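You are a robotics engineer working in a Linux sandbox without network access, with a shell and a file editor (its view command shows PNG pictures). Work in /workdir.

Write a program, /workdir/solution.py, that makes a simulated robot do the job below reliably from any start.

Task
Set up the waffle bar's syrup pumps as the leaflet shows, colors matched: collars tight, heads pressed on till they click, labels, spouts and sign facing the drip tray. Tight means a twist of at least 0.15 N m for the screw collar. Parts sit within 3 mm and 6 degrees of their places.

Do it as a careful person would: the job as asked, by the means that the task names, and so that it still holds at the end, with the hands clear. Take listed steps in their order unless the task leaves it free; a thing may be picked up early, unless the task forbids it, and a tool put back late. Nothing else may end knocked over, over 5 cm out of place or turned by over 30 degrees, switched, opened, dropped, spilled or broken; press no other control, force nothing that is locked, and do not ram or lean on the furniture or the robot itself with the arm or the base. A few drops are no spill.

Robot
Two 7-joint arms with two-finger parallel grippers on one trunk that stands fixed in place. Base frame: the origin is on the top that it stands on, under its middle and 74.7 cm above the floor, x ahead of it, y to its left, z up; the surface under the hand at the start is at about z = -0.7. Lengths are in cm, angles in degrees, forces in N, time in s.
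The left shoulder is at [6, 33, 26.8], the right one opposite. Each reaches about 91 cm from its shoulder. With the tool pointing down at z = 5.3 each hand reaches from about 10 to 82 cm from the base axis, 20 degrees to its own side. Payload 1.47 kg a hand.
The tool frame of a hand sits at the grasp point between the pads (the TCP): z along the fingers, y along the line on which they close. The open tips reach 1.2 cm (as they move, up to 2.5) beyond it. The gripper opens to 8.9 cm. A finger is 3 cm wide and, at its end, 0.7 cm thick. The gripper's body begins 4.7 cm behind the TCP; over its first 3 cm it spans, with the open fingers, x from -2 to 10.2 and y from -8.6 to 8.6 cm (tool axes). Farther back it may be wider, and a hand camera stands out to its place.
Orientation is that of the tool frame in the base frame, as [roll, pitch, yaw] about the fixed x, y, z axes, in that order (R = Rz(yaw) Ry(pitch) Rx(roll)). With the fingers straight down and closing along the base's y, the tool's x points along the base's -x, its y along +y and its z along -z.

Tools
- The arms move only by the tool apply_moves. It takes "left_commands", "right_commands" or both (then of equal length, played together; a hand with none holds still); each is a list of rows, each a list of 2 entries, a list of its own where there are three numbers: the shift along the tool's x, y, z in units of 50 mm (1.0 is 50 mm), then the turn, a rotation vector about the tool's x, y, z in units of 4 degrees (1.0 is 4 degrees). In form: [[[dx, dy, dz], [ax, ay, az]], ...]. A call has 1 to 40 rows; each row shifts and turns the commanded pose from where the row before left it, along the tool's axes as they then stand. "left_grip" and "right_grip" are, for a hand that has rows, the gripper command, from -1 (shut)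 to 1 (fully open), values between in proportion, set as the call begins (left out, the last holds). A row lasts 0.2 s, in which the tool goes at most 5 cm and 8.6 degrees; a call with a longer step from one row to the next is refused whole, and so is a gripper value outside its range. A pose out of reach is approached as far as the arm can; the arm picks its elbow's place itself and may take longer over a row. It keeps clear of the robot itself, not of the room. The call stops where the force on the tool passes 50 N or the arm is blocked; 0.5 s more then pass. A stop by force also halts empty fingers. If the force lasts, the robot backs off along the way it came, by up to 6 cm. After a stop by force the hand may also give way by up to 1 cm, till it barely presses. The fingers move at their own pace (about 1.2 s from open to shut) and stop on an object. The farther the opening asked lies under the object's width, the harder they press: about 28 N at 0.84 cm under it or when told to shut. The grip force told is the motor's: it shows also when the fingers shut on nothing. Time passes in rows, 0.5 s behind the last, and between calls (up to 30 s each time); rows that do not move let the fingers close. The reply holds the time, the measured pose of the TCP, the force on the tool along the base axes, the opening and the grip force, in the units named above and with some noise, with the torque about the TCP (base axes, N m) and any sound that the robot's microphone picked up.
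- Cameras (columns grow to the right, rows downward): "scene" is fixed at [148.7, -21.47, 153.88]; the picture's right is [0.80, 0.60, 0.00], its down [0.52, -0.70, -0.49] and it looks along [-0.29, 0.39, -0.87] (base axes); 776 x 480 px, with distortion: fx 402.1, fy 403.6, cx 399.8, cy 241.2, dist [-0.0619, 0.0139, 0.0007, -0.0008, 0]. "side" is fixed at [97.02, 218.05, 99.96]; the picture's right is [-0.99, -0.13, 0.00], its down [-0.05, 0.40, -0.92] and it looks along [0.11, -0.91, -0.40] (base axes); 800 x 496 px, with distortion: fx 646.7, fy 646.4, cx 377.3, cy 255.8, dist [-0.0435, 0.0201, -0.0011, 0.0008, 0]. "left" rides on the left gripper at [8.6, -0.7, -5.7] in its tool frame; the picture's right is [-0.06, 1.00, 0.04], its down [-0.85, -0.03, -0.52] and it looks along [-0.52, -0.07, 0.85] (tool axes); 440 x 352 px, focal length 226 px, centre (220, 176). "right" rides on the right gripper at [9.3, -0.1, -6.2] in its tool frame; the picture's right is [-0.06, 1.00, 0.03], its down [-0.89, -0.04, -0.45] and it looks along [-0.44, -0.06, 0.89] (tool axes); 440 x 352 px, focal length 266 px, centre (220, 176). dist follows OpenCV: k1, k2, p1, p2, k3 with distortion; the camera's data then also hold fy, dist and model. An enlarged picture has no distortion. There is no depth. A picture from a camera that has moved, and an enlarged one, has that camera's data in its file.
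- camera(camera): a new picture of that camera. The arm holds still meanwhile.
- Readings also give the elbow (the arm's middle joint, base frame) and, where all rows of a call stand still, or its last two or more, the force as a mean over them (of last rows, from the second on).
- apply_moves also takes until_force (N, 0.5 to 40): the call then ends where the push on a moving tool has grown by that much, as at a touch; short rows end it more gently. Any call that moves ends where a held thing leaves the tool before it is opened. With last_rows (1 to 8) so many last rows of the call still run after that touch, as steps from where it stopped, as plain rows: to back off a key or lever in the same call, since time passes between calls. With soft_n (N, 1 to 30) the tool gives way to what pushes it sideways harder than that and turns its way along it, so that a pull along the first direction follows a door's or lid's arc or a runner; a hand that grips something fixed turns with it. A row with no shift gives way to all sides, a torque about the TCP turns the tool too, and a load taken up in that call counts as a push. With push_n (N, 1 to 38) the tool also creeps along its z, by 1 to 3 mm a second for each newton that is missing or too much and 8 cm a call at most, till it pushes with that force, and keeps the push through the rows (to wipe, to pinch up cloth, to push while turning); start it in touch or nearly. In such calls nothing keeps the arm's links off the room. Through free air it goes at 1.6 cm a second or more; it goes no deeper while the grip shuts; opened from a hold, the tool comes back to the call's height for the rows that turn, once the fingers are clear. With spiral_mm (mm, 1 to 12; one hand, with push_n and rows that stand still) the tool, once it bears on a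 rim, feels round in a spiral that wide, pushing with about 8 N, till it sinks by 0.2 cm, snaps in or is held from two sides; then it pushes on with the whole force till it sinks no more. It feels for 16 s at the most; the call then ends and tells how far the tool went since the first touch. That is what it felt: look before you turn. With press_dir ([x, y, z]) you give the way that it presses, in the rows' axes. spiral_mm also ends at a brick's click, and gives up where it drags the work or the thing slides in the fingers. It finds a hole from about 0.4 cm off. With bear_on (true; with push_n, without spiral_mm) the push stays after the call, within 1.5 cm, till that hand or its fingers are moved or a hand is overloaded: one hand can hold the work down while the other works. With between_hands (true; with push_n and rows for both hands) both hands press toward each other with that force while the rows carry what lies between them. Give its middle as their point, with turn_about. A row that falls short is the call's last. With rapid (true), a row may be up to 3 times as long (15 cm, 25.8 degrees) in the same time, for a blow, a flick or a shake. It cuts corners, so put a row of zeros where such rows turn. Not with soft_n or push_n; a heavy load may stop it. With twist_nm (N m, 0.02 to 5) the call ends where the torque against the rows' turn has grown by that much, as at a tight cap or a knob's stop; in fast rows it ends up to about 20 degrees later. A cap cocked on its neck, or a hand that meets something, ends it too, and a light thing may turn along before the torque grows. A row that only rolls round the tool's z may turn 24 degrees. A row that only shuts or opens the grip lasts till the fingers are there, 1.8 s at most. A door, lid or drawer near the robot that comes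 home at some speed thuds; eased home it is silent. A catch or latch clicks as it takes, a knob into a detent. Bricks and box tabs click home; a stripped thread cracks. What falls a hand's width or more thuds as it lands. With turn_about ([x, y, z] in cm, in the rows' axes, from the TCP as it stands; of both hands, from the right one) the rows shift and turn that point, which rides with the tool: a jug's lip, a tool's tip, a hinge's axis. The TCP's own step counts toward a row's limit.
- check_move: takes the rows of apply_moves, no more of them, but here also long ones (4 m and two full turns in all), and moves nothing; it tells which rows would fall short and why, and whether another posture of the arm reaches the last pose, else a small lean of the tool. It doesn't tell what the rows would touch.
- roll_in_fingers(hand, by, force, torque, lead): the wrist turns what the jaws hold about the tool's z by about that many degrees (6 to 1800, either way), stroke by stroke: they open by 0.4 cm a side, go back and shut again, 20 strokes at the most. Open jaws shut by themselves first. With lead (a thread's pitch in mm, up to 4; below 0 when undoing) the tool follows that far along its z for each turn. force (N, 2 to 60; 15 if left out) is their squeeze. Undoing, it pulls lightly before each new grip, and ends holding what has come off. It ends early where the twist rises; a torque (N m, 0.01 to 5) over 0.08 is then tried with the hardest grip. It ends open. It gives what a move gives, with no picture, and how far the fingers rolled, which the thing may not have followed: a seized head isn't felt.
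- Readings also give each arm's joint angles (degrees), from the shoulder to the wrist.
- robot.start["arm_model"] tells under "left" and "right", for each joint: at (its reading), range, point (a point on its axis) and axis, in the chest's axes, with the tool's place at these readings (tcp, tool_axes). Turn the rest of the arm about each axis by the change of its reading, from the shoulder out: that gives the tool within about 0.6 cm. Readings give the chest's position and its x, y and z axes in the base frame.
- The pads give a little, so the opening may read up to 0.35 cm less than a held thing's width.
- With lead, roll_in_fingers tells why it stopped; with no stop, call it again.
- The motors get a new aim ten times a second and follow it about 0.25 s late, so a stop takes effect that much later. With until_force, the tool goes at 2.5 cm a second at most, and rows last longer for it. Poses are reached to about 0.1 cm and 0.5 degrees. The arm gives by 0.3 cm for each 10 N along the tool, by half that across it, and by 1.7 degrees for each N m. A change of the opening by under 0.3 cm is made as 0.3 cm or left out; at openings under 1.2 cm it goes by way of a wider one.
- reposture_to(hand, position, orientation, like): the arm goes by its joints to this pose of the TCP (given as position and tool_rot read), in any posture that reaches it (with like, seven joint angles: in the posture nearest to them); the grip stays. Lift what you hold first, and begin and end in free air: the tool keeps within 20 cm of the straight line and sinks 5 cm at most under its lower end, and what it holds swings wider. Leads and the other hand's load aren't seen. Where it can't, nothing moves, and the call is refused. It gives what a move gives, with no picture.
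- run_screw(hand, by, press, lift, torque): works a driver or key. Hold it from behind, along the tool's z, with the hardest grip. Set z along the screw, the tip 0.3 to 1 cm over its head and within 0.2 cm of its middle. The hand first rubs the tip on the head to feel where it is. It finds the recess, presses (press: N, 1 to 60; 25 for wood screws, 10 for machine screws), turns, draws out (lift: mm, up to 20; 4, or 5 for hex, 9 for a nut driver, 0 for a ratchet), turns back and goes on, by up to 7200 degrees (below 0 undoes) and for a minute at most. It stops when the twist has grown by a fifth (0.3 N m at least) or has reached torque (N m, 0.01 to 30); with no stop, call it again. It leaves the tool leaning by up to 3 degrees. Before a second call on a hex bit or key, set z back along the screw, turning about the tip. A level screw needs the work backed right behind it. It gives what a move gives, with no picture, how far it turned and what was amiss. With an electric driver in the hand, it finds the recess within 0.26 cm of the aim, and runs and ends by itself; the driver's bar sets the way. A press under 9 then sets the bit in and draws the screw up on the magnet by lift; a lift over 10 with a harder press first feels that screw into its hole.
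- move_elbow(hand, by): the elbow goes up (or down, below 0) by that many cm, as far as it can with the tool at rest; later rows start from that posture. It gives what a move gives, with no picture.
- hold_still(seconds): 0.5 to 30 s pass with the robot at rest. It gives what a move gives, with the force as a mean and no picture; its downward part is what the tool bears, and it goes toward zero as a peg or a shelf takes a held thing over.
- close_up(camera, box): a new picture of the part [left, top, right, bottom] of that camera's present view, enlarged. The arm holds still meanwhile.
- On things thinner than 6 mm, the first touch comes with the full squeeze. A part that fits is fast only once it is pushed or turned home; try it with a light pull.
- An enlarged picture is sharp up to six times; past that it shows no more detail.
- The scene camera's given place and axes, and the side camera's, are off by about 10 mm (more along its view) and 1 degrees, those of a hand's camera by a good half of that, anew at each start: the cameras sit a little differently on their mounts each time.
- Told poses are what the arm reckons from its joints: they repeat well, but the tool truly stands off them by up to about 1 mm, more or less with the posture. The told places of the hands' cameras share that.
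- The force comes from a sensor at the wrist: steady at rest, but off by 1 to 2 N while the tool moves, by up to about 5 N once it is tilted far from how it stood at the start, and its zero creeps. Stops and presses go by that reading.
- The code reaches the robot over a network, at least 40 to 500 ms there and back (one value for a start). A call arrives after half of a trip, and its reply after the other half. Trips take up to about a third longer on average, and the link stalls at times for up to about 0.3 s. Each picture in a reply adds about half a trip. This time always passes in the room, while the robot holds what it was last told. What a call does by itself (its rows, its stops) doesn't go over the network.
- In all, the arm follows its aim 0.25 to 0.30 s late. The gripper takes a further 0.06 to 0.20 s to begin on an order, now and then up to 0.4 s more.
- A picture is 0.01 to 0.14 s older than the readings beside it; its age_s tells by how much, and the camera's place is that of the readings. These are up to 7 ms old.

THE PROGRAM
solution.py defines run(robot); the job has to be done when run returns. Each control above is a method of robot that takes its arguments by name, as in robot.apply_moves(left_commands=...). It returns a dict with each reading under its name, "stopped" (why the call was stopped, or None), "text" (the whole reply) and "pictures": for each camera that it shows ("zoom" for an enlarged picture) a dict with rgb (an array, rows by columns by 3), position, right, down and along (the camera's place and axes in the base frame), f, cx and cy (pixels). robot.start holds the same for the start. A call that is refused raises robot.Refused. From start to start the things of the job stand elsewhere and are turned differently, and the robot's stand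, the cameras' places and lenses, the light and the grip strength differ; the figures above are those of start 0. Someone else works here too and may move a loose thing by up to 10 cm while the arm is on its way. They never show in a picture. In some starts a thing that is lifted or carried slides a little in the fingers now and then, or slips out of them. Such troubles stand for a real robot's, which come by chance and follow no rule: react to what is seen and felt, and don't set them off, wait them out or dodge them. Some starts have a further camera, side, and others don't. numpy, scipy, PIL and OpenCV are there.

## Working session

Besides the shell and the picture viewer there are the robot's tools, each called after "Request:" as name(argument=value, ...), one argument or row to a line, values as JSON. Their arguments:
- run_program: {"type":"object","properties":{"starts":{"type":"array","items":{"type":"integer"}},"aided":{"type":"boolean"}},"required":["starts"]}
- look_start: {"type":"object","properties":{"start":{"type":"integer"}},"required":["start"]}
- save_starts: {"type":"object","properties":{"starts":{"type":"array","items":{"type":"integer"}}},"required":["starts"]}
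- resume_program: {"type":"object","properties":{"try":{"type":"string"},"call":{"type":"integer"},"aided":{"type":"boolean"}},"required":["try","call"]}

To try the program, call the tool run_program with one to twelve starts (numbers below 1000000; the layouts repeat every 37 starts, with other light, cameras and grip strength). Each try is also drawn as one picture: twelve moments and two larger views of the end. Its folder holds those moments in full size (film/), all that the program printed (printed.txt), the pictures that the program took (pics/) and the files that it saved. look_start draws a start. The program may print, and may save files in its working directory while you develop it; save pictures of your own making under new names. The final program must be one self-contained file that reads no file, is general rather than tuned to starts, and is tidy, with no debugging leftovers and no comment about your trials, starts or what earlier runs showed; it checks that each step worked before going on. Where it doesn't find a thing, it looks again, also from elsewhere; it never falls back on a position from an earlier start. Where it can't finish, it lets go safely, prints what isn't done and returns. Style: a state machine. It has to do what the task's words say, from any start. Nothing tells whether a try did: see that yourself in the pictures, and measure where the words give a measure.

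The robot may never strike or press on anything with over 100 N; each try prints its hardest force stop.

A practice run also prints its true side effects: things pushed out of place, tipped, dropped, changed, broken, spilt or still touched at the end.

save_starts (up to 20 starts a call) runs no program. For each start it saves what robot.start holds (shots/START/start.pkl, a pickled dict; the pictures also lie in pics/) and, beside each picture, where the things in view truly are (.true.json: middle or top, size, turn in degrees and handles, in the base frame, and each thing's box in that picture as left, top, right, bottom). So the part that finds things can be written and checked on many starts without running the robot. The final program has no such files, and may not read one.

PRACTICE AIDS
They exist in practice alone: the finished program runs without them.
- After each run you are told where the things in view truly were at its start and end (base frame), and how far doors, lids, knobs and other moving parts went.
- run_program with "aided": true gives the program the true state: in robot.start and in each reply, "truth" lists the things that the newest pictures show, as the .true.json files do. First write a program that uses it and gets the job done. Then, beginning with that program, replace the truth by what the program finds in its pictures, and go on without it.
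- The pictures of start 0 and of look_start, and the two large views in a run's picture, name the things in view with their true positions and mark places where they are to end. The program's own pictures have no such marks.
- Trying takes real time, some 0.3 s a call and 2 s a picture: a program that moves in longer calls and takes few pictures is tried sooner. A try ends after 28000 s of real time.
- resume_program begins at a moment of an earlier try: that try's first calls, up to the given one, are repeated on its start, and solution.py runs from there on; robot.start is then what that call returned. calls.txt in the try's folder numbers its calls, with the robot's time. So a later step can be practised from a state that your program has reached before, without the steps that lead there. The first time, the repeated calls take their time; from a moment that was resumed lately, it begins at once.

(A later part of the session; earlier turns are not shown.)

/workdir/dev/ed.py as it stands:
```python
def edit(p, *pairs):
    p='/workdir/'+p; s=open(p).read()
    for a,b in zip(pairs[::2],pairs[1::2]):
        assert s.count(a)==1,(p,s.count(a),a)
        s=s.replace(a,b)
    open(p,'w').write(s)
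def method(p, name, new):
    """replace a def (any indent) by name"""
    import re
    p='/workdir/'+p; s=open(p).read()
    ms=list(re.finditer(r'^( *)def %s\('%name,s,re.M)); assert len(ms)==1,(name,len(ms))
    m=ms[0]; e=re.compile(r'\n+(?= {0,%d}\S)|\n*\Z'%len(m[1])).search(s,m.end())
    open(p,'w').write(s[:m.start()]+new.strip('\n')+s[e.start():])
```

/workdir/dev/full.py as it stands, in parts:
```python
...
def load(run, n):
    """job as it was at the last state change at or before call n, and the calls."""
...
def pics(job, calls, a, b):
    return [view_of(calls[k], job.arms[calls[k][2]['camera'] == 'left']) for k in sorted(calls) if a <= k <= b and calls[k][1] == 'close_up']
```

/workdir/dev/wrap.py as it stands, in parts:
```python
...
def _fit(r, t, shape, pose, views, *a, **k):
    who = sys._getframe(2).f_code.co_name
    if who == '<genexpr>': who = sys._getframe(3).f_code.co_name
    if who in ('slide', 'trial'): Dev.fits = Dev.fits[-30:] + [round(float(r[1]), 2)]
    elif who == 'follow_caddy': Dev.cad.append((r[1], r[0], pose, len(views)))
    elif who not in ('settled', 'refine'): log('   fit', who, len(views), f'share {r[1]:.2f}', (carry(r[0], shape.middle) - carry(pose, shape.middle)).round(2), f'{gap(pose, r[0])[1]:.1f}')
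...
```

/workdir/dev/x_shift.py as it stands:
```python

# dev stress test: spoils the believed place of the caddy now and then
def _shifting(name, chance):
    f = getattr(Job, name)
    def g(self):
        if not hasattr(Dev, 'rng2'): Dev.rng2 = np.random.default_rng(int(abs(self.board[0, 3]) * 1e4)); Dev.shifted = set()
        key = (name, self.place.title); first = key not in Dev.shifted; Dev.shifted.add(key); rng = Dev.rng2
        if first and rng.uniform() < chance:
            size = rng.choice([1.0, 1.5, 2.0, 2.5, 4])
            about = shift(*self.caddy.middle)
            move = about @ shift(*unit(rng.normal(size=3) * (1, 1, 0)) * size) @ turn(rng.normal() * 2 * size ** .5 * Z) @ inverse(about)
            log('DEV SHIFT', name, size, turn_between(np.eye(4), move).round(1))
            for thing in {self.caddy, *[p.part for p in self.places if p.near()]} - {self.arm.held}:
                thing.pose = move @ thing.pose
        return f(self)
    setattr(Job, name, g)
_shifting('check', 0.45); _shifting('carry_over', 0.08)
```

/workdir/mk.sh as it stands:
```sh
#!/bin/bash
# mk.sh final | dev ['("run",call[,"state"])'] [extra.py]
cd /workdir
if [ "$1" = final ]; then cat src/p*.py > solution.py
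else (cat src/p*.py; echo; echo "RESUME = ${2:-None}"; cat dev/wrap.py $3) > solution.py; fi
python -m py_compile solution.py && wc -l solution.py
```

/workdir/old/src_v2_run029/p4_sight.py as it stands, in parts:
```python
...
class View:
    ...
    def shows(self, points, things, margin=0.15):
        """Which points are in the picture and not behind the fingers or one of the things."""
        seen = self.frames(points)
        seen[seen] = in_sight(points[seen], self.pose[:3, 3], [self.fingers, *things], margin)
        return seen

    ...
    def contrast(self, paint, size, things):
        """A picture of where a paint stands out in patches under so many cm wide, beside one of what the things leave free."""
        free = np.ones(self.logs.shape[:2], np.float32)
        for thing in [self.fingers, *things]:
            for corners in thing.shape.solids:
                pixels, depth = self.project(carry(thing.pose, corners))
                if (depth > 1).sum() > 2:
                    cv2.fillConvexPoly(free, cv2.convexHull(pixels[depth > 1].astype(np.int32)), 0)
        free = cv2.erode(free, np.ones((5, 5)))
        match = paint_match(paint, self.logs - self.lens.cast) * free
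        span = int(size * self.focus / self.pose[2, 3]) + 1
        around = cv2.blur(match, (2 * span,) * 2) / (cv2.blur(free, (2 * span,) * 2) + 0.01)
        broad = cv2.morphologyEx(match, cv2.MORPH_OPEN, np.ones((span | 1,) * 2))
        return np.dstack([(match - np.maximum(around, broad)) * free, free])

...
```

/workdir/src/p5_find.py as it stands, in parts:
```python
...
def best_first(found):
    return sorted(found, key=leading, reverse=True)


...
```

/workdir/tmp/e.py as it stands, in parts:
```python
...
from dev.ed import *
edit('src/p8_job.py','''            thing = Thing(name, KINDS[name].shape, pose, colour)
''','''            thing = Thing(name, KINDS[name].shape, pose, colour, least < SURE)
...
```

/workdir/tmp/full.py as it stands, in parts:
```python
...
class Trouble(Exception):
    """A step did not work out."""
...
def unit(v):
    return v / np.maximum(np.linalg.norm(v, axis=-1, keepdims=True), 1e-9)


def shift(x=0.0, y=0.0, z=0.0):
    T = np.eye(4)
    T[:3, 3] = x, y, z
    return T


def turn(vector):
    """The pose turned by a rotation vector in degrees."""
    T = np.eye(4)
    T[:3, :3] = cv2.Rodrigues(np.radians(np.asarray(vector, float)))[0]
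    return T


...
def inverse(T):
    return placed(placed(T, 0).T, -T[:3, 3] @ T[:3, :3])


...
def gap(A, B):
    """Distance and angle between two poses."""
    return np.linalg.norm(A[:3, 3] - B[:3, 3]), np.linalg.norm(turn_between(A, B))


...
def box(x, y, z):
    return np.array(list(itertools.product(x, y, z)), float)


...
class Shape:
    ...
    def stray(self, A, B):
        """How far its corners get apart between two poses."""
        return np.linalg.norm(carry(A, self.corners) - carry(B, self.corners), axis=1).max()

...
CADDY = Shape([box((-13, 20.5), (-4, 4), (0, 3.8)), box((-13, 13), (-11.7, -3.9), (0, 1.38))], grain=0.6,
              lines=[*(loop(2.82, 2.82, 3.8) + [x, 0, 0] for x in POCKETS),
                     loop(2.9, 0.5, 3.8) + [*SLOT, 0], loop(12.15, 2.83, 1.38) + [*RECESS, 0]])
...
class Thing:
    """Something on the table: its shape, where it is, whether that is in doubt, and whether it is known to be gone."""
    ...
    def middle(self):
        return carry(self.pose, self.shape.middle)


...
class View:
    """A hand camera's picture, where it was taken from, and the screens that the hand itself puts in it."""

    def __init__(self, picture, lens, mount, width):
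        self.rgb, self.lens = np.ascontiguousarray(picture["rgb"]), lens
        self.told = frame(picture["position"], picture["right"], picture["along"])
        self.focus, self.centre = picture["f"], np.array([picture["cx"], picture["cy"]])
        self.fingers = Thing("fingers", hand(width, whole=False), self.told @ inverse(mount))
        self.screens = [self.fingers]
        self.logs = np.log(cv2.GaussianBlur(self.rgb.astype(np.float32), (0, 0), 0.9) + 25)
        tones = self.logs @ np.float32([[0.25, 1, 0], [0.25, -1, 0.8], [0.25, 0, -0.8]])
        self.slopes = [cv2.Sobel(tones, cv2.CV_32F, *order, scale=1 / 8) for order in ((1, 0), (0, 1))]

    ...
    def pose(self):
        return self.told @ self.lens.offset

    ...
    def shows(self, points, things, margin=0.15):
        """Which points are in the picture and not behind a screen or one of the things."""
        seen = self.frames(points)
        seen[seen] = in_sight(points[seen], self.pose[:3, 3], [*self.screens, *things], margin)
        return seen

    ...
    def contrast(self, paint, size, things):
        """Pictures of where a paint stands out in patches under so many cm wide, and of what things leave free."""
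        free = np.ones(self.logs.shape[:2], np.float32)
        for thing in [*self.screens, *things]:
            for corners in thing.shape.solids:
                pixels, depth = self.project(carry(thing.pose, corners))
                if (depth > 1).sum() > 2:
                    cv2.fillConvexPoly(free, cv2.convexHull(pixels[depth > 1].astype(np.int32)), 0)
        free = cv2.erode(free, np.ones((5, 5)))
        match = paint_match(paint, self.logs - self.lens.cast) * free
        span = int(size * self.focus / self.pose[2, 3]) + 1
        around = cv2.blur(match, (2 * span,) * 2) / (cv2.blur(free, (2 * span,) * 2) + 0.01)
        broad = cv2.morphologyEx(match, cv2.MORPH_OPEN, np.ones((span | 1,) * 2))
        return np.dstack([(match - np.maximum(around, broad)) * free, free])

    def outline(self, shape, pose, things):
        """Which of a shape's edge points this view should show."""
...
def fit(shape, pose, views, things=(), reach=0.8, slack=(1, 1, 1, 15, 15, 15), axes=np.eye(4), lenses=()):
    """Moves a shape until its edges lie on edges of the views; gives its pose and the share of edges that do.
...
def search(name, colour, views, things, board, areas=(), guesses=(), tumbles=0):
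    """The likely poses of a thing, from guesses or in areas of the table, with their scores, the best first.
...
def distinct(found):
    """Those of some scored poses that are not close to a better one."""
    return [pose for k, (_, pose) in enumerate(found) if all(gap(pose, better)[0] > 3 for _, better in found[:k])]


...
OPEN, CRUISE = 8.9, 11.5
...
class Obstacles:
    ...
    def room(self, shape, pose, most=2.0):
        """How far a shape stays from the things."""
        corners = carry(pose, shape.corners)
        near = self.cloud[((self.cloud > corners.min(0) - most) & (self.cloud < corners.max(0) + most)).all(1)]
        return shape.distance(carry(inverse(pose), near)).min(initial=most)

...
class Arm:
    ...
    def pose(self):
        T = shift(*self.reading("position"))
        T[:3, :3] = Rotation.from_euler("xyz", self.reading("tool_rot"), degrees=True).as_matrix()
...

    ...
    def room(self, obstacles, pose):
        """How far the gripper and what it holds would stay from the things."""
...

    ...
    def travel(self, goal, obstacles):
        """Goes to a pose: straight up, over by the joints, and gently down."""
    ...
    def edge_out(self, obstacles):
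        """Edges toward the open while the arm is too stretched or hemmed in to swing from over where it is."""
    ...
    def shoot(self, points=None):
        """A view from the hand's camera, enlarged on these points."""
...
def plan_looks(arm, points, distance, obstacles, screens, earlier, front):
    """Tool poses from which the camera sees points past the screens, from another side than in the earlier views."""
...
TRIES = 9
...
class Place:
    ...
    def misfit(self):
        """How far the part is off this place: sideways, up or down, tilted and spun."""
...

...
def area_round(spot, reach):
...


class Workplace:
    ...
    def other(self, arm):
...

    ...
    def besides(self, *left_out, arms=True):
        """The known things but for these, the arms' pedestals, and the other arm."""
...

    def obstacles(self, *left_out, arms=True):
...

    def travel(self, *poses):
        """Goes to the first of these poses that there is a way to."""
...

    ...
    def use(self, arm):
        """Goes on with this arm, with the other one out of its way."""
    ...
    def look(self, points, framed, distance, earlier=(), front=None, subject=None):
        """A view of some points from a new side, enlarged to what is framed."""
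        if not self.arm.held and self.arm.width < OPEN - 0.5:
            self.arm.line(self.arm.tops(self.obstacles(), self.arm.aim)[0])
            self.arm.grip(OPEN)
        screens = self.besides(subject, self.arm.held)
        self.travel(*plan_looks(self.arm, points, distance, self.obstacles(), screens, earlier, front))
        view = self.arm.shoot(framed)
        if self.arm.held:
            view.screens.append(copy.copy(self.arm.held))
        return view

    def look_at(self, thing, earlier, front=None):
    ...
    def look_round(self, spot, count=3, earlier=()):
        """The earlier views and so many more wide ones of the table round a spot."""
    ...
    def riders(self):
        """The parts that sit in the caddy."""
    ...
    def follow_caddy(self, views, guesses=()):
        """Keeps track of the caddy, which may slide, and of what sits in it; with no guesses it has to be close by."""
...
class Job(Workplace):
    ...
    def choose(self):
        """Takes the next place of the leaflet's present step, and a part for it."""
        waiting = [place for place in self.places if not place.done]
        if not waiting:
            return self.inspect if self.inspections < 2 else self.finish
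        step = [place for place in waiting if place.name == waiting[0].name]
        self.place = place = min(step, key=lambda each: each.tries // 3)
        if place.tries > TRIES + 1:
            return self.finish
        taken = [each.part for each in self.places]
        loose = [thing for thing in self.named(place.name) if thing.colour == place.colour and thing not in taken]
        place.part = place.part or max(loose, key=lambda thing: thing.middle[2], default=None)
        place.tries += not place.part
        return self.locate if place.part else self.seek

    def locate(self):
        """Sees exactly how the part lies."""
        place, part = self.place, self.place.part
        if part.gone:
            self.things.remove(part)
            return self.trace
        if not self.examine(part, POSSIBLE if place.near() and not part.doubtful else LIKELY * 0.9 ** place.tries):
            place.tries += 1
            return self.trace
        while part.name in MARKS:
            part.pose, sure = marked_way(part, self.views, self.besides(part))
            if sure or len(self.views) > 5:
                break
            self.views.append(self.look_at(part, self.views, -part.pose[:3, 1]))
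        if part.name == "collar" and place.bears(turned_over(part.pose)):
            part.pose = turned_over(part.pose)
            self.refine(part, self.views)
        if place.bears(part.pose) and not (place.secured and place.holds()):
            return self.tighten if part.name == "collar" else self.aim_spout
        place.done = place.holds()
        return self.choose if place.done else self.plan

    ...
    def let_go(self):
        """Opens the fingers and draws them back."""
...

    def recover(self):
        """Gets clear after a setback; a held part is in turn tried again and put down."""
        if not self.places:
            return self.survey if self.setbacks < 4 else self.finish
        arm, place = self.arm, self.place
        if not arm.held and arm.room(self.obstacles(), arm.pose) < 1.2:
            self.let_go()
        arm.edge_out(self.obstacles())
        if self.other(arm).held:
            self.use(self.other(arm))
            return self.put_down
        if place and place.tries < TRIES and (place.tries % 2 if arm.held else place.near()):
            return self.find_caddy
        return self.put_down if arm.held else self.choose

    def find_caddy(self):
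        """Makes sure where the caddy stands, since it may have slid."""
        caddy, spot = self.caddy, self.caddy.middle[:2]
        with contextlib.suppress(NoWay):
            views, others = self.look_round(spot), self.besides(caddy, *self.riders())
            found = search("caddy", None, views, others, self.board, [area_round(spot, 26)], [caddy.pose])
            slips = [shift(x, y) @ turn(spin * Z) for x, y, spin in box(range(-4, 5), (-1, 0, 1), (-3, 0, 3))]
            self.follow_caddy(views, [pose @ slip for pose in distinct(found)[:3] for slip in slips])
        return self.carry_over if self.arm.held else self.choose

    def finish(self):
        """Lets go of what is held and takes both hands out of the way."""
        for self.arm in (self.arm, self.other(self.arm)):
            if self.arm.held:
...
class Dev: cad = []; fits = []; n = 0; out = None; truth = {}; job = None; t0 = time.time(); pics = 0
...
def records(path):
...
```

View /workdir/tmp/m.png

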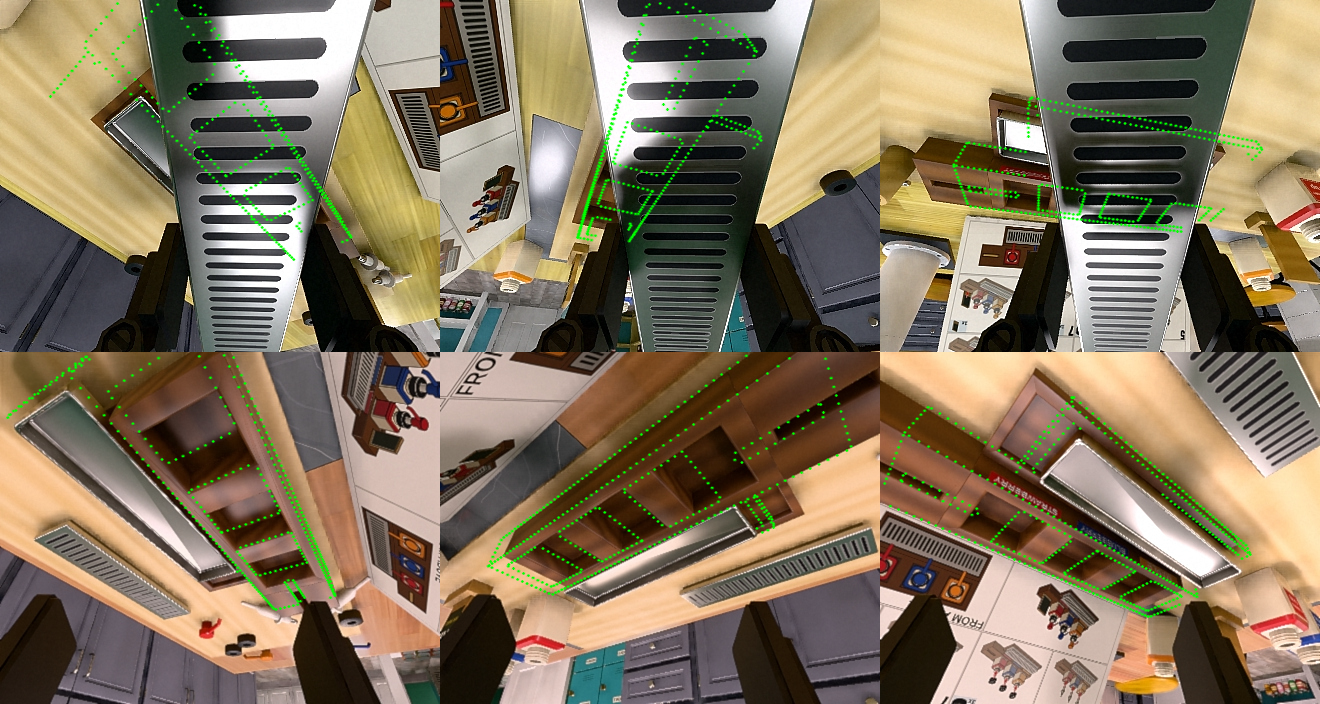

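```bash
cd /workdir && cat > tmp/e1.py <<'EOF'
from dev.ed import *
P='src/p8_job.py'
method(P,'near','''
    def near(self, reach=1.5):
        """Whether the part is about at this place, or over it."""
        return bool(self.part and self.misfit()[0] < reach)
''')
method(P,'recover','''
    def recover(self):
        """Gets clear after a setback; a held part is in turn tried again and put down."""
        if not self.places:
            return self.survey if self.setbacks < 4 else self.finish
        arm, place = self.arm, self.place
        self.caddy.doubtful |= bool(place and place.near(8))
        if not arm.held and arm.room(self.obstacles(), arm.pose) < 1.2:
            self.let_go()
        arm.edge_out(self.obstacles())
        if self.other(arm).held:
            self.use(self.other(arm))
            return self.put_down
        if not arm.held:
            return self.choose
        return self.carry_over if place.tries % 2 and place.tries < TRIES else self.put_down
''')
method(P,'find_caddy','@@@')
edit(P,'@@@\n\n','',
'''    def locate(self):
''','''    def find_caddy(self):
        """Makes sure where the caddy stands after a setback there, since it may have slid."""
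        caddy, spot, self.caddy.doubtful = self.caddy, self.caddy.middle[:2], False
        with contextlib.suppress(NoWay):
            views, others = self.look_round(spot), self.besides(caddy, *self.riders())
            found = search("caddy", None, views, others, self.board, [area_round(spot, 26)])
            poses = [caddy.pose] + distinct([each for each in found if gap(each[1], caddy.pose)[1] < 60])[:2]
            slips = [shift(x, y) @ turn(spin * Z) for x, y, spin in box(range(-5, 6), (-1, 0, 1), (-3, 0, 3))]
            self.follow_caddy(views, [pose @ slip for pose in poses for slip in slips])
        return self.choose

    def locate(self):
''',
'''            return self.finish
        taken =''','''            return self.finish
        if self.caddy.doubtful:
            return self.find_caddy
        taken =''',
'''        if not self.arm.held and self.arm.width < OPEN - 0.5:''','''        if self.arm.width < OPEN - 0.5:''',
'''        screens = self.besides(subject, self.arm.held)
        self.travel(*plan_looks(self.arm, points, distance, self.obstacles(), screens, earlier, front))
        view = self.arm.shoot(framed)
        if self.arm.held:
            view.screens.append(copy.copy(self.arm.held))
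        return view
''','''        self.travel(*plan_looks(self.arm, points, distance, self.obstacles(), self.besides(subject), earlier, front))
        return self.arm.shoot(framed)
''')
edit('src/p4_sight.py','''        self.screens = [self.fingers]
''','',
"where it was taken from, and the screens that the hand itself puts in it","where it was taken from, and where the hand's own fingers stand in it",
"not behind a screen or one of the things","not behind the fingers or one of the things",
"self.pose[:3, 3], [*self.screens, *things], margin)","self.pose[:3, 3], [self.fingers, *things], margin)",
"for thing in [*self.screens, *things]:","for thing in [self.fingers, *things]:")
EOF
PYTHONPATH=. python tmp/e1.py; grep -n "copy\b\|\.screens" src/*.py dev/wrap.py dev/full.py; grep -n "self.look\b\|self.look(\|look_at(\|look_round(" src/*.py
```

```text
src/p1_base.py:6:import copy
src/p1_base.py:69:    T = T.copy()
src/p2_shapes.py:78:        """A copy that has only these edge points, and hides none of them."""
src/p2_shapes.py:79:        trace = copy.copy(self)
src/p3_arm.py:53:        joints = rest.copy()
dev/wrap.py:4:import pickle, os, sys, time, traceback, copy
src/p8_job.py:155:    def look_at(self, thing, earlier, front=None):
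src/p8_job.py:156:        return self.look(sprinkle(thing), surroundings(thing, 4), 19 + 0.6 * thing.shape.radius, earlier, front, thing)
src/p8_job.py:158:    def look_round(self, spot, count=3, earlier=()):
src/p8_job.py:162:            views.append(self.look(box((-8, 0, 8), (-8, 0, 8), [self.board[2, 3] + 2]) + [*spot, 0], None, 27, views))
src/p8_job.py:252:                self.views.append(self.look_at(part, self.views))
src/p8_job.py:349:            views.append(self.look(points, None, 24, views, -caddy.pose[:3, 1]))
src/p8_job.py:375:        views, areas = self.look_round(spot, 5), [area_round(spot, reach) for reach in (6, 10, 14)]
src/p8_job.py:403:            views, others = self.look_round(spot), self.besides(caddy, *self.riders())
src/p8_job.py:423:            self.views.append(self.look_at(part, self.views, -part.pose[:3, 1]))
src/p8_job.py:438:                views, areas = self.look_round(spot, 3, views), [area_round(spot, reach) for reach in reaches]
src/p8_job.py:693:            views.append(self.look_at(part, views, None if views else -self.caddy.pose[:3, 1]))
src/p8_job.py:710:            views.append(self.look(points, points, 28, views, self.caddy.pose[:3, :3] @ (side, -1, 1)))
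```

```bash
cd /workdir && cat > dev/t_caddy.py <<'EOF'
"""python -m dev.t_caddy 'glob': replay find_caddy states"""
from dev.full import *
import dev.full as F
for f in sorted(glob.glob('runs/'+sys.argv[1])):
    r=f.split('/')[1]; C=records(f+'/calls.pkl'); S=records(f+'/states.pkl'); rec=F.records
    for s,s2 in zip(S,S[1:]):
        if s['name']!='find_caddy': continue
        F.records=lambda p: C if 'calls' in p else [s]
        job,calls,st=load(r,s['n']); F.records=rec
        if job.arm.held: continue
        V=pics(job,calls,s['n']+1,s2['n']); job.look_round=lambda *a: V
        before=job.caddy.pose; job.find_caddy(); best=sorted(Dev.cad,key=leading)[::-1]
        rival=next((b[0] for b in best if CADDY.stray(b[1],best[0][1])>.7),0)
        print(r,s['n'],job.place.name,f'share {best[0][0]:.2f} rival {rival:.2f} before {CADDY.stray(before,job.board):.2f} after {CADDY.stray(job.caddy.pose,job.board):.2f}',flush=True)
EOF
export OMP_NUM_THREADS=1; (python -m dev.t_caddy '036_start4[45][4567]' > tmp/a.txt 2>&1 &); python -m dev.t_caddy '036_start45[89]'; sleep 20; cat tmp/a.txt
```

```text
036_start458 121 grate share 0.73 rival 0.55 before 2.39 after 0.61
036_start458 205 crock share 0.70 rival 0.51 before 3.59 after 0.52
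036_start458 324 barrel share 0.71 rival 0.54 before 4.53 after 0.65
036_start458 410 collar share 0.34 rival 0.28 before 3.33 after 3.33
036_start458 559 head share 0.73 rival 0.56 before 3.48 after 0.59
036_start459 294 barrel share 0.51 rival 0.38 before 3.18 after 0.17
036_start459 473 collar share 0.24 rival 0.20 before 4.39 after 4.39
036_start459 664 head share 0.56 rival 0.40 before 2.29 after 0.15
036_start444 76 tray share 0.73 rival 0.52 before 2.02 after 0.05
036_start455 202 crock share 0.60 rival 0.42 before 2.84 after 0.13
036_start455 284 barrel share 0.28 rival 0.24 before 3.19 after 3.19
036_start455 449 collar share 0.58 rival 0.45 before 0.54 after 0.03
036_start455 665 head share 0.59 rival 0.43 before 4.14 after 0.07
036_start456 109 grate share 0.49 rival 0.48 before 3.99 after 8.47
036_start456 258 crock share 0.63 rival 0.47 before 3.98 after 0.08
036_start456 454 collar share 0.65 rival 0.51 before 1.07 after 0.11
036_start457 110 tray share 0.70 rival 0.48 before 3.10 after 0.59
```

```bash
cd /workdir && for r in 455 456 459; do echo "=== $r"; grep -E -B7 -A1 "TROUBLE (the part does not|there is no)" <(grep -v " \.[rlp]" runs/036_start$r/trace.txt | grep -v plan_pick) | cut -c1-175; done; grep -E "DEV SHIFT|   caddy|TROUBLE" runs/036_start455/trace.txt | tail -12 | cut -c1-150
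```

```text
=== 455
 439    !l roll_ 0 {'by': 540, 'force': 15, 'torque': 0.25, 'lead': 3} [40.47, 0.56, 12.14] [-179.3, -0.5, -115.8] F [0.4, -0.1, 0.3] w 5.68 {'stopped': 'the twist at the wris
 441 DEV SHIFT check 1.0 [0.  0.  0.4]
 441 == check [blue pump's collar] left 1816s
 449    caddy 2 share 0.46 [ 0.12 -0.52] 0.2 stray 0.58 ERR[ 0.1   0.59 -0.13] tilt 0.0/0 yaw 91.0 
 449  search collar  [0.94] [40.43  0.42  9.48] z[ 0.01 -0.02  1.  ] yaw-149.9 ERR[ 0.03  0.1  -0.02] tilt 1.1/0 yaw -18.0 0.1s
 449  refine collar [40.43  0.4   9.48] z[ 0. -0.  1.] yaw-149.9 ERR[ 0.03  0.1  -0.02] tilt 0.0/0 yaw -18.0
 449  misfit [0.55 0.11 0.   0.  ]
 449 TROUBLE the part does not sit right
 449 == recover [blue pump's collar] left 1827s
=== 456
 115 == locate [grate] right 453s
 121  search grate  [0.74, 0.67, 0.13, 0.09] [46.58 -6.95  0.75] z[-0.27  0.01  0.96] yaw-89.6 ERR[-5.81  1.36 -1.18] tilt 15.6/0 yaw -91.0 9.7s
 127  search grate  [0.47, 0.2, 0.08, 0.07] [46.4  -7.33  0.4 ] z[-0.26  0.01  0.97] yaw-90.4 ERR[-5.98  0.98 -1.52] tilt 15.1/0 yaw -91.0 6.1s
 127  refine grate [46.47  4.59  0.28] z[-0.25  0.02  0.97] yaw-90.1 ERR[-5.91 12.9  -1.64] tilt 14.8/0 yaw -91.0
 127  misfit [14.24  2.52 14.8   0.76]
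 127 == plan [grate] right 517s
 127 == nudge [grate] right 521s
 127 TROUBLE there is no way to get at the part
 127 == recover [grate] right 525s
=== 459
 629 DEV SHIFT carry_over 1.0 [ 0.   0.  -2.6]
 632    caddy 1 share 0.29 [0.39 0.21] 0.4 stray 0.56 ERR[-0.58  0.1  -0.13] tilt 0.0/0 yaw 91.0 
 632 TROUBLE the caddy is not where it was
 639    caddy 3 share 0.58 [0.99 0.09] 2.4 stray 1.65 ERR[-0.11  0.12 -0.13] tilt 0.0/0 yaw 91.0 244 fits 11s
 642    caddy 1 share 0.70 [0.08 0.03] 0.1 stray 0.12 ERR[-0.04  0.16 -0.13] tilt 0.0/0 yaw 91.0 
 657 DEV SHIFT check 4.0 [ 0.  0. -1.]
 665    caddy 2 share 0.40 [-0.17 -0.49] 1.1 stray 0.78 ERR[ 0.02 -4.28 -0.13] tilt 0.0/0 yaw 91.0 
 665 TROUBLE the caddy is not where it was
 671    caddy 3 share 0.59 [-0.19  3.93] 1.1 stray 4.17  244 fits 12s
 699    caddy 1 share 0.58 [-0.16 -0.18] 0.4 stray 0.35 ERR[-0.14 -0.07 -0.13] tilt 0.0/0 yaw 91.0 
 714    caddy 2 share 0.56 [-0.05 -0.15] 0.0 stray 0.16 ERR[-0.06 -0.02 -0.13] tilt 0.0/0 yaw 91.0 
 720    caddy 3 share 0.68 [-0.12 -0.12] 0.2 stray 0.22 ERR[-0.12  0.   -0.13] tilt 0.0/0 yaw 91.0 
```

```bash
cd /workdir && cat > tmp/e1.py <<'EOF'
from dev.ed import *
P='src/p8_job.py'
method(P,'riders','@@@'); edit(P,'@@@\n\n','')
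method(P,'follow_caddy','''
    def follow_caddy(self, views, sweeps=()):
        """Keeps track of the caddy, which may slide, and of what sits in it; with no sweeps it has to be close by."""
        caddy = self.caddy
        if sum(len(view.outline(CADDY, caddy.pose, self.besides(caddy))) for view in views) < 60:
            return
        riders = [place.part for place in self.places if place.near() and place.part is not self.arm.held]
        others = self.besides(caddy, *riders)

        def trial(guess):
            carried = [Thing(part.name, part.shape, guess @ inverse(caddy.pose) @ part.pose) for part in riders]
            return fit(CADDY, guess, views, others + carried, 0.8, (1, 1, 0.001, 0.01, 0.01, 3))[::-1]

        fits = [trial(caddy.pose)]
        for slips in sweeps:
            fits = best_first(fits + [trial(pose @ slip) for pose in distinct(fits, 0.7)[:6] for slip in slips])
        share, pose = fits[0]
        moved = np.any(np.greater(gap(pose, caddy.pose), (0.18, 0.8) if len(views) > 1 else (0.33, 1.3)))
        if moved and share > 0.44:
            for thing in riders:
                thing.pose = pose @ inverse(caddy.pose) @ thing.pose
            caddy.pose = pose
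        elif (moved or share < 0.32) and not sweeps:
            raise Trouble("the caddy is not where it was")
''')
method(P,'find_caddy','''
    def find_caddy(self):
        """Makes sure where the caddy stands after a setback there, since it may have slid."""
        self.caddy.doubtful = False
        across = [shift(y=y) @ turn(spin * Z) for y in range(-10, 11) for spin in range(-9, 10, 3)]
        along = [shift(x) for x in range(-10, 11)]
        around = [shift(x, y) for x, y, _ in box((-0.7, 0, 0.7), (-0.7, 0, 0.7), [0])]
        with contextlib.suppress(NoWay):
            self.follow_caddy(self.look_round(self.caddy.middle[:2]), (across, along, around))
        return self.choose
''')
method('src/p5_find.py','distinct','''
def distinct(found, apart=3):
    """Those of some scored poses that are not close to a better one."""
    return [pose for k, (_, pose) in enumerate(found) if all(gap(pose, better)[0] > apart for _, better in found[:k])]
''')
edit('dev/t_caddy.py',"""        before=job.caddy.pose; job.find_caddy(); best""","""        before=job.caddy.pose; job.find_caddy(); true=job.caddy.pose; errs=[]
        for k in range(int(sys.argv[2])):
            rng=np.random.default_rng(s['n']+k); about=shift(*job.caddy.middle); R=[job.caddy]+[p.part for p in job.places if p.near()]; was=[t.pose for t in R]
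            move=about@shift(*unit(rng.normal(size=3)*(1,1,0))*rng.uniform(1,9))@turn(rng.normal()*5*Z)@inverse(about)
            for t in R: t.pose=move@t.pose
            job.find_caddy(); errs.append(round(float(CADDY.stray(job.caddy.pose,true)),2))
            for t,p in zip(R,was): t.pose=p
        best""","""job.board):.2f}',flush""","""job.board):.2f}',errs,flush""")
EOF
PYTHONPATH=. python tmp/e1.py
export OMP_NUM_THREADS=1; (python -m dev.t_caddy '036_start4[45][4567]' 2 > tmp/a.txt 2>&1 &); python -m dev.t_caddy '036_start45[89]' 2; sleep 60; cat tmp/a.txt
```

```text
Traceback (most recent call last):
  File "/workdir/dev/t_caddy.py", line 21, in <module>
    print(r,s['n'],job.place.name,f'share {best[0][0]:.2f} rival {rival:.2f} before {CADDY.stray(before,job.board):.2f} after {CADDY.stray(job.caddy.pose,job.board):.2f}',errs,flush=True)
                                           ~~~~^^^
IndexError: list index out of rangeTraceback (most recent call last):
  File "<frozen runpy>", line 203, in _run_module_as_main
  File "<frozen runpy>", line 88, in _run_code
  File "/workdir/dev/t_caddy.py", line 21, in <module>
    print(r,s['n'],job.place.name,f'share {best[0][0]:.2f} rival {rival:.2f} before {CADDY.stray(before,job.board):.2f} after {CADDY.stray(job.caddy.pose,job.board):.2f}',errs,flush=True)
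                                           ~~~~^^^
IndexError: list index out of range
```

```bash
cd /workdir && cat > tmp/e1.py <<'EOF'
from dev.ed import *
edit('dev/wrap.py',"    if who in ('slide', 'trial'): Dev.fits","    if who == 'trial' and shape is CADDY: who = 'follow_caddy'\n    if who in ('slide', 'trial'): Dev.fits")
EOF
PYTHONPATH=. python tmp/e1.py
export OMP_NUM_THREADS=1; (timeout 560 python -m dev.t_caddy '036_start4[45][4567]' 2 > tmp/a.txt 2>&1 &); timeout 500 python -m dev.t_caddy '036_start45[89]' 2; sleep 60; cat tmp/a.txt
```

```text
036_start458 121 grate share 0.73 rival 0.54 before 2.39 after 0.62 [0.0, 0.0]
036_start458 205 crock share 0.70 rival 0.53 before 3.59 after 0.51 [0.0, 0.0]
036_start458 324 barrel share 0.70 rival 0.54 before 4.53 after 0.65 [0.0, 0.01]
036_start458 410 collar share 0.66 rival 0.52 before 3.33 after 0.58 [0.0, 0.0]
036_start458 559 head share 0.73 rival 0.56 before 3.48 after 0.59 [0.0, 0.0]
036_start459 294 barrel share 0.53 rival 0.39 before 3.18 after 0.18 [0.03, 0.0]
036_start459 473 collar share 0.57 rival 0.42 before 4.39 after 0.12 [0.0, 0.0]
036_start459 664 head share 0.55 rival 0.40 before 2.29 after 0.15 [0.0, 0.0]
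036_start444 76 tray share 0.73 rival 0.52 before 2.02 after 0.06 [0.0, 0.0]
036_start455 202 crock share 0.61 rival 0.46 before 2.84 after 0.13 [0.0, 0.0]
036_start455 284 barrel share 0.57 rival 0.44 before 3.19 after 0.11 [0.01, 0.0]
036_start455 449 collar share 0.58 rival 0.44 before 0.54 after 0.03 [0.0, 0.0]
036_start455 665 head share 0.59 rival 0.44 before 4.14 after 0.08 [0.0, 0.0]
036_start456 109 grate share 0.68 rival 0.48 before 3.99 after 0.07 [0.0, 0.0]
036_start456 258 crock share 0.63 rival 0.47 before 3.98 after 0.08 [0.03, 0.04]
036_start456 454 collar share 0.65 rival 0.51 before 1.07 after 0.11 [0.01, 0.0]
036_start457 110 tray share 0.70 rival 0.52 before 3.10 after 0.59 [0.0, 0.0]
```

```bash
cd /workdir; export OMP_NUM_THREADS=1; (timeout 560 python -m dev.fake 10 > tmp/f9.txt 2>&1 &) ; timeout 560 python -m dev.fake_x 3 dev/x_shift.py > tmp/f3.txt 2>&1; cat tmp/f9.txt tmp/f3.txt; ./mk.sh dev None dev/x_shift.py; awk 'length>120' src/*.py
```

```text
The syrup pumps are set up.
mem 251 calls 616 pics 188 real 140s cpu 138s
tray: the caddy is not where it was
orange pump's crock: the caddy is not where it was
blue pump's crock: the caddy is not where it was
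red pump's barrel: the caddy is not where it was
blue pump's collar: the caddy is not where it was
blue pump's collar: the caddy is not where it was
blue pump's collar: the caddy is not where it was
red pump's head: the caddy is not where it was
The syrup pumps are set up.
mem 249 calls 727 pics 234 real 271s cpu 268s
2189 solution.py
```

Request:
run_program(
  starts=[444,457,460,461,462,464],
  aided=true,
)

```text
start 444: the program ran to its end; ended at 1827 s after 821 calls; force stops 0; side effects: none; picture: runs/037_start444/film.png
truly, at the start (base frame, cm): maple syrup crock middle [33.7, -31.8, 3.8], turned -36.0 degrees; blueberry syrup crock middle [58.6, -36.5, 3.8], turned -59.0 degrees; strawberry syrup crock middle [52.7, -19.5, 4.6], turned 95.0 degrees; pump barrel middle [32.1, 38.9, 0.9], turned 45.0 degrees; pump barrel middle [34.2, 32.3, 1.1], turned 25.0 degrees; pump barrel middle [44.7, 40.8, 1.1], turned 18.0 degrees; long drip tray middle [63.6, -17.1, 1.0], turned 95.0 degrees; drip grate middle [61.2, 11.8, 0.8], turned 95.0 degrees; waffle bar sign middle [43.8, -27.2, 5.5], turned -85.0 degrees; screw collar middle [68.3, 14.1, 0.9], turned 134.0 degrees; screw collar middle [42.4, 33.3, 0.9], turned 91.0 degrees; screw collar middle [49.1, 47.8, 0.9], turned 50.0 degrees; orange pump head middle [56.1, 39.6, 1.3], turned -94.0 degrees; blue pump head middle [42.7, 47.4, 1.3], turned 109.0 degrees; red pump head middle [64.6, 41.5, 1.3], turned 103.0 degrees; syrup caddy middle [45.3, 8.3, 2.0], turned 95.0 degrees
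truly, at the end (base frame, cm): maple syrup crock middle [42.4, -4.3, 5.8], turned 95.0 degrees; blueberry syrup crock middle [41.8, 4.2, 5.8], turned 95.0 degrees; strawberry syrup crock middle [41.1, 12.7, 5.8], turned 96.0 degrees; pump barrel middle [41.8, 4.2, 8.8], turned -37.0 degrees; pump barrel middle [41.1, 12.6, 8.8], turned -165.0 degrees; pump barrel middle [42.4, -4.3, 8.8], turned -28.0 degrees; long drip tray middle [49.7, 4.9, 1.7], turned 95.0 degrees; drip grate middle [49.8, 4.8, 2.7], turned 95.0 degrees; waffle bar sign middle [40.4, 20.9, 6.9], turned 95.0 degrees; screw collar middle [41.1, 12.7, 10.2], turned -99.0 degrees; screw collar middle [41.8, 4.2, 10.2], turned 53.0 degrees; screw collar middle [42.4, -4.3, 10.2], turned -75.0 degrees; orange pump head middle [44.4, -4.2, 13.7], turned 95.0 degrees; blue pump head middle [43.8, 4.3, 13.7], turned 94.0 degrees; red pump head middle [43.1, 12.8, 13.7], turned 95.0 degrees
grate: the caddy is not where it was
orange pump's crock: the part is not where it was
blue pump's crock: the caddy is not where it was
red pump's crock: the caddy is not where it was
orange pump's barrel: the fingers did not get the part
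red pump's barrel: the caddy is not where it was
red pump's collar: the caddy is not where it was
sign: the caddy is not where it was
The syrup pumps are set up.
mem 298 calls 821 pics 270 real 2396s cpu 309s

start 457: the program ran to its end; ended at 1765 s after 758 calls; force stops 0; side effects: none; picture: runs/037_start457/film.png
truly, at the start (base frame, cm): maple syrup crock middle [32.3, -30.4, 3.9], turned -45.0 degrees; blueberry syrup crock middle [50.7, -38.6, 4.3], turned 88.0 degrees; strawberry syrup crock middle [51.1, -29.6, 4.3], turned 88.0 degrees; pump barrel middle [50.1, 18.8, 0.9], turned -141.0 degrees; pump barrel middle [47.8, 39.5, 0.6], turned 174.0 degrees; pump barrel middle [38.9, 19.7, 0.9], turned 142.0 degrees; long drip tray middle [62.1, -28.5, 0.7], turned 88.0 degrees; drip grate middle [63.3, 0.5, 0.5], turned 88.0 degrees; waffle bar sign middle [41.3, -36.2, 5.2], turned -92.0 degrees; screw collar middle [39.3, 28.3, 0.6], turned 179.0 degrees; screw collar middle [59.3, 29.5, 0.6], turned 162.0 degrees; screw collar middle [64.3, 33.3, 0.6], turned 62.0 degrees; orange pump head middle [61.3, 39.4, 0.3], turned 78.0 degrees; blue pump head middle [40.9, 42.6, 0.3], turned -123.0 degrees; red pump head middle [60.8, 18.5, 1.1], turned -58.0 degrees; syrup caddy middle [47.1, -1.2, 1.7], turned 88.0 degrees
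truly, at the end (base frame, cm): maple syrup crock middle [42.8, -13.4, 5.5], turned 88.0 degrees; blueberry syrup crock middle [43.0, -4.9, 5.5], turned 88.0 degrees; strawberry syrup crock middle [43.4, 3.7, 5.5], turned 89.0 degrees; pump barrel middle [42.9, -13.3, 8.5], turned -53.0 degrees; pump barrel middle [43.4, 3.8, 8.5], turned -11.0 degrees; pump barrel middle [43.0, -4.8, 8.5], turned -77.0 degrees; long drip tray middle [51.1, -5.1, 1.4], turned 88.0 degrees; drip grate middle [51.2, -5.2, 2.4], turned -92.0 degrees; waffle bar sign middle [43.7, 11.9, 6.6], turned 89.0 degrees; screw collar middle [42.8, -13.4, 9.9], turned 129.0 degrees; screw collar middle [43.0, -4.9, 9.9], turned 113.0 degrees; screw collar middle [43.4, 3.7, 9.9], turned 165.0 degrees; orange pump head middle [44.9, -13.4, 13.4], turned 88.0 degrees; blue pump head middle [45.0, -4.9, 13.4], turned 87.0 degrees; red pump head middle [45.4, 3.7, 13.5], turned 88.0 degrees
tray: the caddy is not where it was
orange pump's barrel: the caddy is not where it was
red pump's barrel: the part does not go in
red pump's barrel: the part does not go in
orange pump's collar: the caddy is not where it was
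blue pump's head: the caddy is not where it was
The syrup pumps are set up.
mem 251 calls 758 pics 231 real 2369s cpu 256s

start 460: the program ran to its end; ended at 1752 s after 702 calls; force stops 0; side effects: none; picture: runs/037_start460/film.png
truly, at the start (base frame, cm): maple syrup crock middle [40.0, -29.7, 5.0], turned -156.0 degrees; blueberry syrup crock middle [67.7, -30.2, 5.0], turned 80.0 degrees; strawberry syrup crock middle [36.3, -50.0, 4.7], turned -77.0 degrees; pump barrel middle [44.7, 15.1, 1.6], turned 122.0 degrees; pump barrel middle [53.1, 22.5, 1.6], turned -15.0 degrees; pump barrel middle [31.6, 34.8, 0.8], turned 120.0 degrees; long drip tray middle [61.8, -32.0, 1.4], turned 92.0 degrees; drip grate middle [60.7, -3.0, 1.2], turned 92.0 degrees; waffle bar sign middle [41.7, -41.2, 5.9], turned -88.0 degrees; screw collar middle [66.2, 25.2, 1.3], turned -124.0 degrees; screw collar middle [58.5, 22.4, 1.3], turned -7.0 degrees; screw collar middle [38.1, 32.3, 1.3], turned 10.0 degrees; orange pump head middle [46.7, 31.9, 1.8], turned -41.0 degrees; blue pump head middle [61.6, 31.5, 1.8], turned -129.0 degrees; red pump head middle [66.0, 7.4, 1.8], turned -143.0 degrees; syrup bar leaflet middle [22.7, -9.8, 13.0], turned 92.0 degrees
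truly, at the end (base frame, cm): maple syrup crock middle [41.1, -18.3, 6.2], turned 93.0 degrees; blueberry syrup crock middle [40.9, -9.8, 6.2], turned 92.0 degrees; strawberry syrup crock middle [40.7, -1.4, 6.2], turned 92.0 degrees; pump barrel middle [41.2, -18.2, 9.2], turned -32.0 degrees; pump barrel middle [40.9, -9.8, 9.2], turned -20.0 degrees; pump barrel middle [40.7, -1.3, 9.2], turned -25.0 degrees; long drip tray middle [48.9, -9.4, 2.1], turned -88.0 degrees; drip grate middle [49.0, -9.3, 3.1], turned 92.0 degrees; waffle bar sign middle [40.3, 7.0, 7.3], turned 92.0 degrees; screw collar middle [40.9, -9.8, 10.6], turned 120.0 degrees; screw collar middle [40.7, -1.4, 10.6], turned -155.0 degrees; screw collar middle [41.1, -18.3, 10.6], turned -20.0 degrees; orange pump head middle [43.2, -18.2, 14.1], turned 92.0 degrees; blue pump head middle [42.9, -9.8, 14.1], turned 91.0 degrees; red pump head middle [42.6, -1.3, 14.1], turned 91.0 degrees
tray: the caddy is not where it was
grate: the caddy is not where it was
red pump's crock: the caddy is not where it was
orange pump's barrel: the part does not go in
red pump's head: the caddy is not where it was
The syrup pumps are set up.
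mem 254 calls 702 pics 219 real 2340s cpu 228s

start 461: the program ran to its end; ended at 664 s after 231 calls; force stops 0; side effects: none; picture: runs/037_start461/film.png
truly, at the start (base frame, cm): maple syrup crock middle [30.4, -43.0, 4.2], turned -164.0 degrees; blueberry syrup crock middle [48.7, -48.9, 4.0], turned -121.0 degrees; strawberry syrup crock middle [48.2, -31.7, 4.4], turned 85.0 degrees; pump barrel middle [70.1, 27.3, 1.0], turned 90.0 degrees; pump barrel middle [62.3, 18.0, 1.0], turned -3.0 degrees; pump barrel middle [41.7, 21.0, 1.0], turned -112.0 degrees; long drip tray middle [63.4, -31.1, 0.8], turned 81.0 degrees; drip grate middle [62.1, -2.4, 0.6], turned 85.0 degrees; waffle bar sign middle [38.1, -37.8, 5.3], turned -95.0 degrees; screw collar middle [50.5, 18.2, 0.7], turned 123.0 degrees; screw collar middle [42.2, 40.5, -0.1], turned 9.0 degrees; screw collar middle [56.0, 33.3, 0.7], turned -75.0 degrees; orange pump head middle [49.6, 36.3, 1.2], turned -178.0 degrees; blue pump head middle [67.4, 33.6, 1.2], turned 178.0 degrees; red pump head middle [51.6, 28.2, 1.2], turned -64.0 degrees; syrup caddy middle [45.8, -3.1, 1.8], turned 85.0 degrees
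truly, at the end (base frame, cm): maple syrup crock middle [30.4, -43.0, 4.2], turned -164.0 degrees; blueberry syrup crock middle [48.7, -48.9, 4.0], turned -121.0 degrees; strawberry syrup crock middle [48.2, -31.7, 4.4], turned 85.0 degrees; pump barrel middle [70.1, 27.3, 1.0], turned 90.0 degrees; pump barrel middle [62.3, 18.0, 1.0], turned -3.0 degrees; pump barrel middle [41.7, 21.0, 1.0], turned -112.0 degrees; long drip tray middle [63.4, -31.1, 0.8], turned 81.0 degrees; drip grate middle [62.1, -2.4, 0.6], turned 85.0 degrees; waffle bar sign middle [38.1, -37.8, 5.3], turned -95.0 degrees; screw collar middle [50.5, 18.2, 0.7], turned 123.0 degrees; screw collar middle [42.2, 40.5, -0.1], turned 9.0 degrees; screw collar middle [56.0, 33.3, 0.7], turned -75.0 degrees; orange pump head middle [49.6, 36.3, 1.2], turned -178.0 degrees; blue pump head middle [67.4, 33.6, 1.2], turned 178.0 degrees; red pump head middle [51.6, 28.2, 1.2], turned -64.0 degrees
Not done: tray, grate, orange pump's crock, blue pump's crock, red pump's crock, orange pump's barrel, blue pump's barrel, red pump's barrel, orange pump's collar, blue pump's collar, red pump's collar, orange pump's head, blue pump's head, red pump's head, sign.
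mem 251 calls 231 pics 74 real 915s cpu 219s

start 462: the program ran to its end; ended at 1665 s after 773 calls; force stops 0; side effects: none; picture: runs/037_start462/film.png
truly, at the start (base frame, cm): maple syrup crock middle [40.2, -22.1, 5.3], turned -65.0 degrees; blueberry syrup crock middle [52.9, -32.7, 5.3], turned 96.0 degrees; strawberry syrup crock middle [32.9, -35.2, 4.5], turned 2.0 degrees; pump barrel middle [31.1, 30.7, 1.5], turned -71.0 degrees; pump barrel middle [37.2, 30.5, 5.9], turned -84.0 degrees; pump barrel middle [36.9, 46.1, 1.2], turned -166.0 degrees; long drip tray middle [62.8, -21.2, 1.7], turned 96.0 degrees; drip grate middle [60.0, 7.6, 1.5], turned 96.0 degrees; waffle bar sign middle [43.2, -31.7, 6.2], turned -84.0 degrees; screw collar middle [53.0, 27.7, 1.6], turned 32.0 degrees; screw collar middle [44.6, 36.7, 1.6], turned -167.0 degrees; screw collar middle [43.0, 46.2, 0.8], turned 104.0 degrees; orange pump head middle [30.1, 38.4, 2.0], turned -123.0 degrees; blue pump head middle [54.1, 42.8, 2.0], turned -91.0 degrees; red pump head middle [67.4, 25.3, 2.0], turned 86.0 degrees; syrup caddy middle [44.2, 3.8, 2.7], turned 96.0 degrees
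truly, at the end (base frame, cm): maple syrup crock middle [41.6, -8.8, 6.5], turned 96.0 degrees; blueberry syrup crock middle [40.8, -0.3, 6.5], turned 97.0 degrees; strawberry syrup crock middle [39.8, 8.1, 6.5], turned 96.0 degrees; pump barrel middle [40.8, -0.3, 9.5], turned 0.0 degrees; pump barrel middle [41.6, -8.8, 9.5], turned 116.0 degrees; pump barrel middle [39.8, 8.1, 9.5], turned -42.0 degrees; long drip tray middle [48.7, 0.5, 2.4], turned 96.0 degrees; drip grate middle [48.8, 0.6, 3.4], turned 96.0 degrees; waffle bar sign middle [39.2, 16.3, 7.6], turned 96.0 degrees; screw collar middle [41.6, -8.8, 10.8], turned 157.0 degrees; screw collar middle [40.8, -0.3, 10.8], turned 35.0 degrees; screw collar middle [39.8, 8.1, 10.8], turned 82.0 degrees; orange pump head middle [43.6, -8.6, 14.4], turned 95.0 degrees; blue pump head middle [42.7, -0.2, 14.4], turned 95.0 degrees; red pump head middle [41.8, 8.3, 14.4], turned 95.0 degrees
grate: the caddy is not where it was
orange pump's crock: the caddy is not where it was
red pump's crock: the caddy is not where it was
orange pump's barrel: the caddy is not where it was
blue pump's barrel: the caddy is not where it was
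red pump's barrel: the caddy is not where it was
red pump's head: the caddy is not where it was
sign: the caddy is not where it was
The syrup pumps are set up.
mem 250 calls 773 pics 242 real 2194s cpu 294s

start 464: the program ran to its end; ended at 2111 s after 821 calls; force stops 0; side effects: none; picture: runs/037_start464/film.png
truly, at the start (base frame, cm): maple syrup crock middle [38.3, -20.8, 5.0], turned -80.0 degrees; blueberry syrup crock middle [49.2, -32.5, 5.0], turned 94.0 degrees; strawberry syrup crock middle [67.2, -20.5, 5.0], turned -66.0 degrees; pump barrel middle [35.4, 24.7, 5.6], turned -134.0 degrees; pump barrel middle [50.9, 38.1, 1.5], turned -123.0 degrees; pump barrel middle [31.1, 34.3, 1.5], turned -94.0 degrees; long drip tray middle [59.4, -21.2, 1.4], turned 94.0 degrees; drip grate middle [57.2, 7.8, 1.2], turned 94.0 degrees; waffle bar sign middle [39.6, -31.2, 5.9], turned -86.0 degrees; screw collar middle [41.4, 25.0, 1.3], turned 31.0 degrees; screw collar middle [30.5, 27.4, 1.3], turned -77.0 degrees; screw collar middle [53.5, 42.2, 1.3], turned -17.0 degrees; orange pump head middle [42.0, 44.7, 0.9], turned -15.0 degrees; blue pump head middle [34.2, 45.8, 0.9], turned -30.0 degrees; red pump head middle [57.5, 30.0, 1.7], turned 96.0 degrees; syrup caddy middle [41.3, 4.3, 2.4], turned 94.0 degrees
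truly, at the end (base frame, cm): maple syrup crock middle [38.4, -8.3, 6.2], turned 95.0 degrees; blueberry syrup crock middle [37.8, 0.2, 6.2], turned 95.0 degrees; strawberry syrup crock middle [37.1, 8.6, 6.2], turned 94.0 degrees; pump barrel middle [38.4, -8.3, 9.2], turned 68.0 degrees; pump barrel middle [37.2, 8.7, 9.2], turned 130.0 degrees; pump barrel middle [37.7, 0.2, 9.2], turned -63.0 degrees; long drip tray middle [45.7, 0.9, 2.1], turned -86.0 degrees; drip grate middle [45.8, 1.0, 3.1], turned 94.0 degrees; waffle bar sign middle [36.5, 16.9, 7.3], turned 94.0 degrees; screw collar middle [37.8, 0.2, 10.5], turned -142.0 degrees; screw collar middle [38.4, -8.3, 10.5], turned 111.0 degrees; screw collar middle [37.1, 8.6, 10.5], turned 142.0 degrees; orange pump head middle [40.4, -8.2, 14.1], turned 93.0 degrees; blue pump head middle [39.7, 0.3, 14.1], turned 94.0 degrees; red pump head middle [39.2, 8.8, 14.1], turned 94.0 degrees
tray: the part is not where it was
tray: the caddy is not where it was
grate: the part does not sit right
blue pump's crock: the caddy is not where it was
red pump's crock: the part does not go in
red pump's crock: the part does not go in
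red pump's crock: the caddy is not where it was
orange pump's collar: the caddy is not where it was
red pump's collar: the caddy is not where it was
sign: the caddy is not where it was
sign: the caddy is not where it was
The syrup pumps are set up.
mem 253 calls 821 pics 254 real 2693s cpu 292s
```

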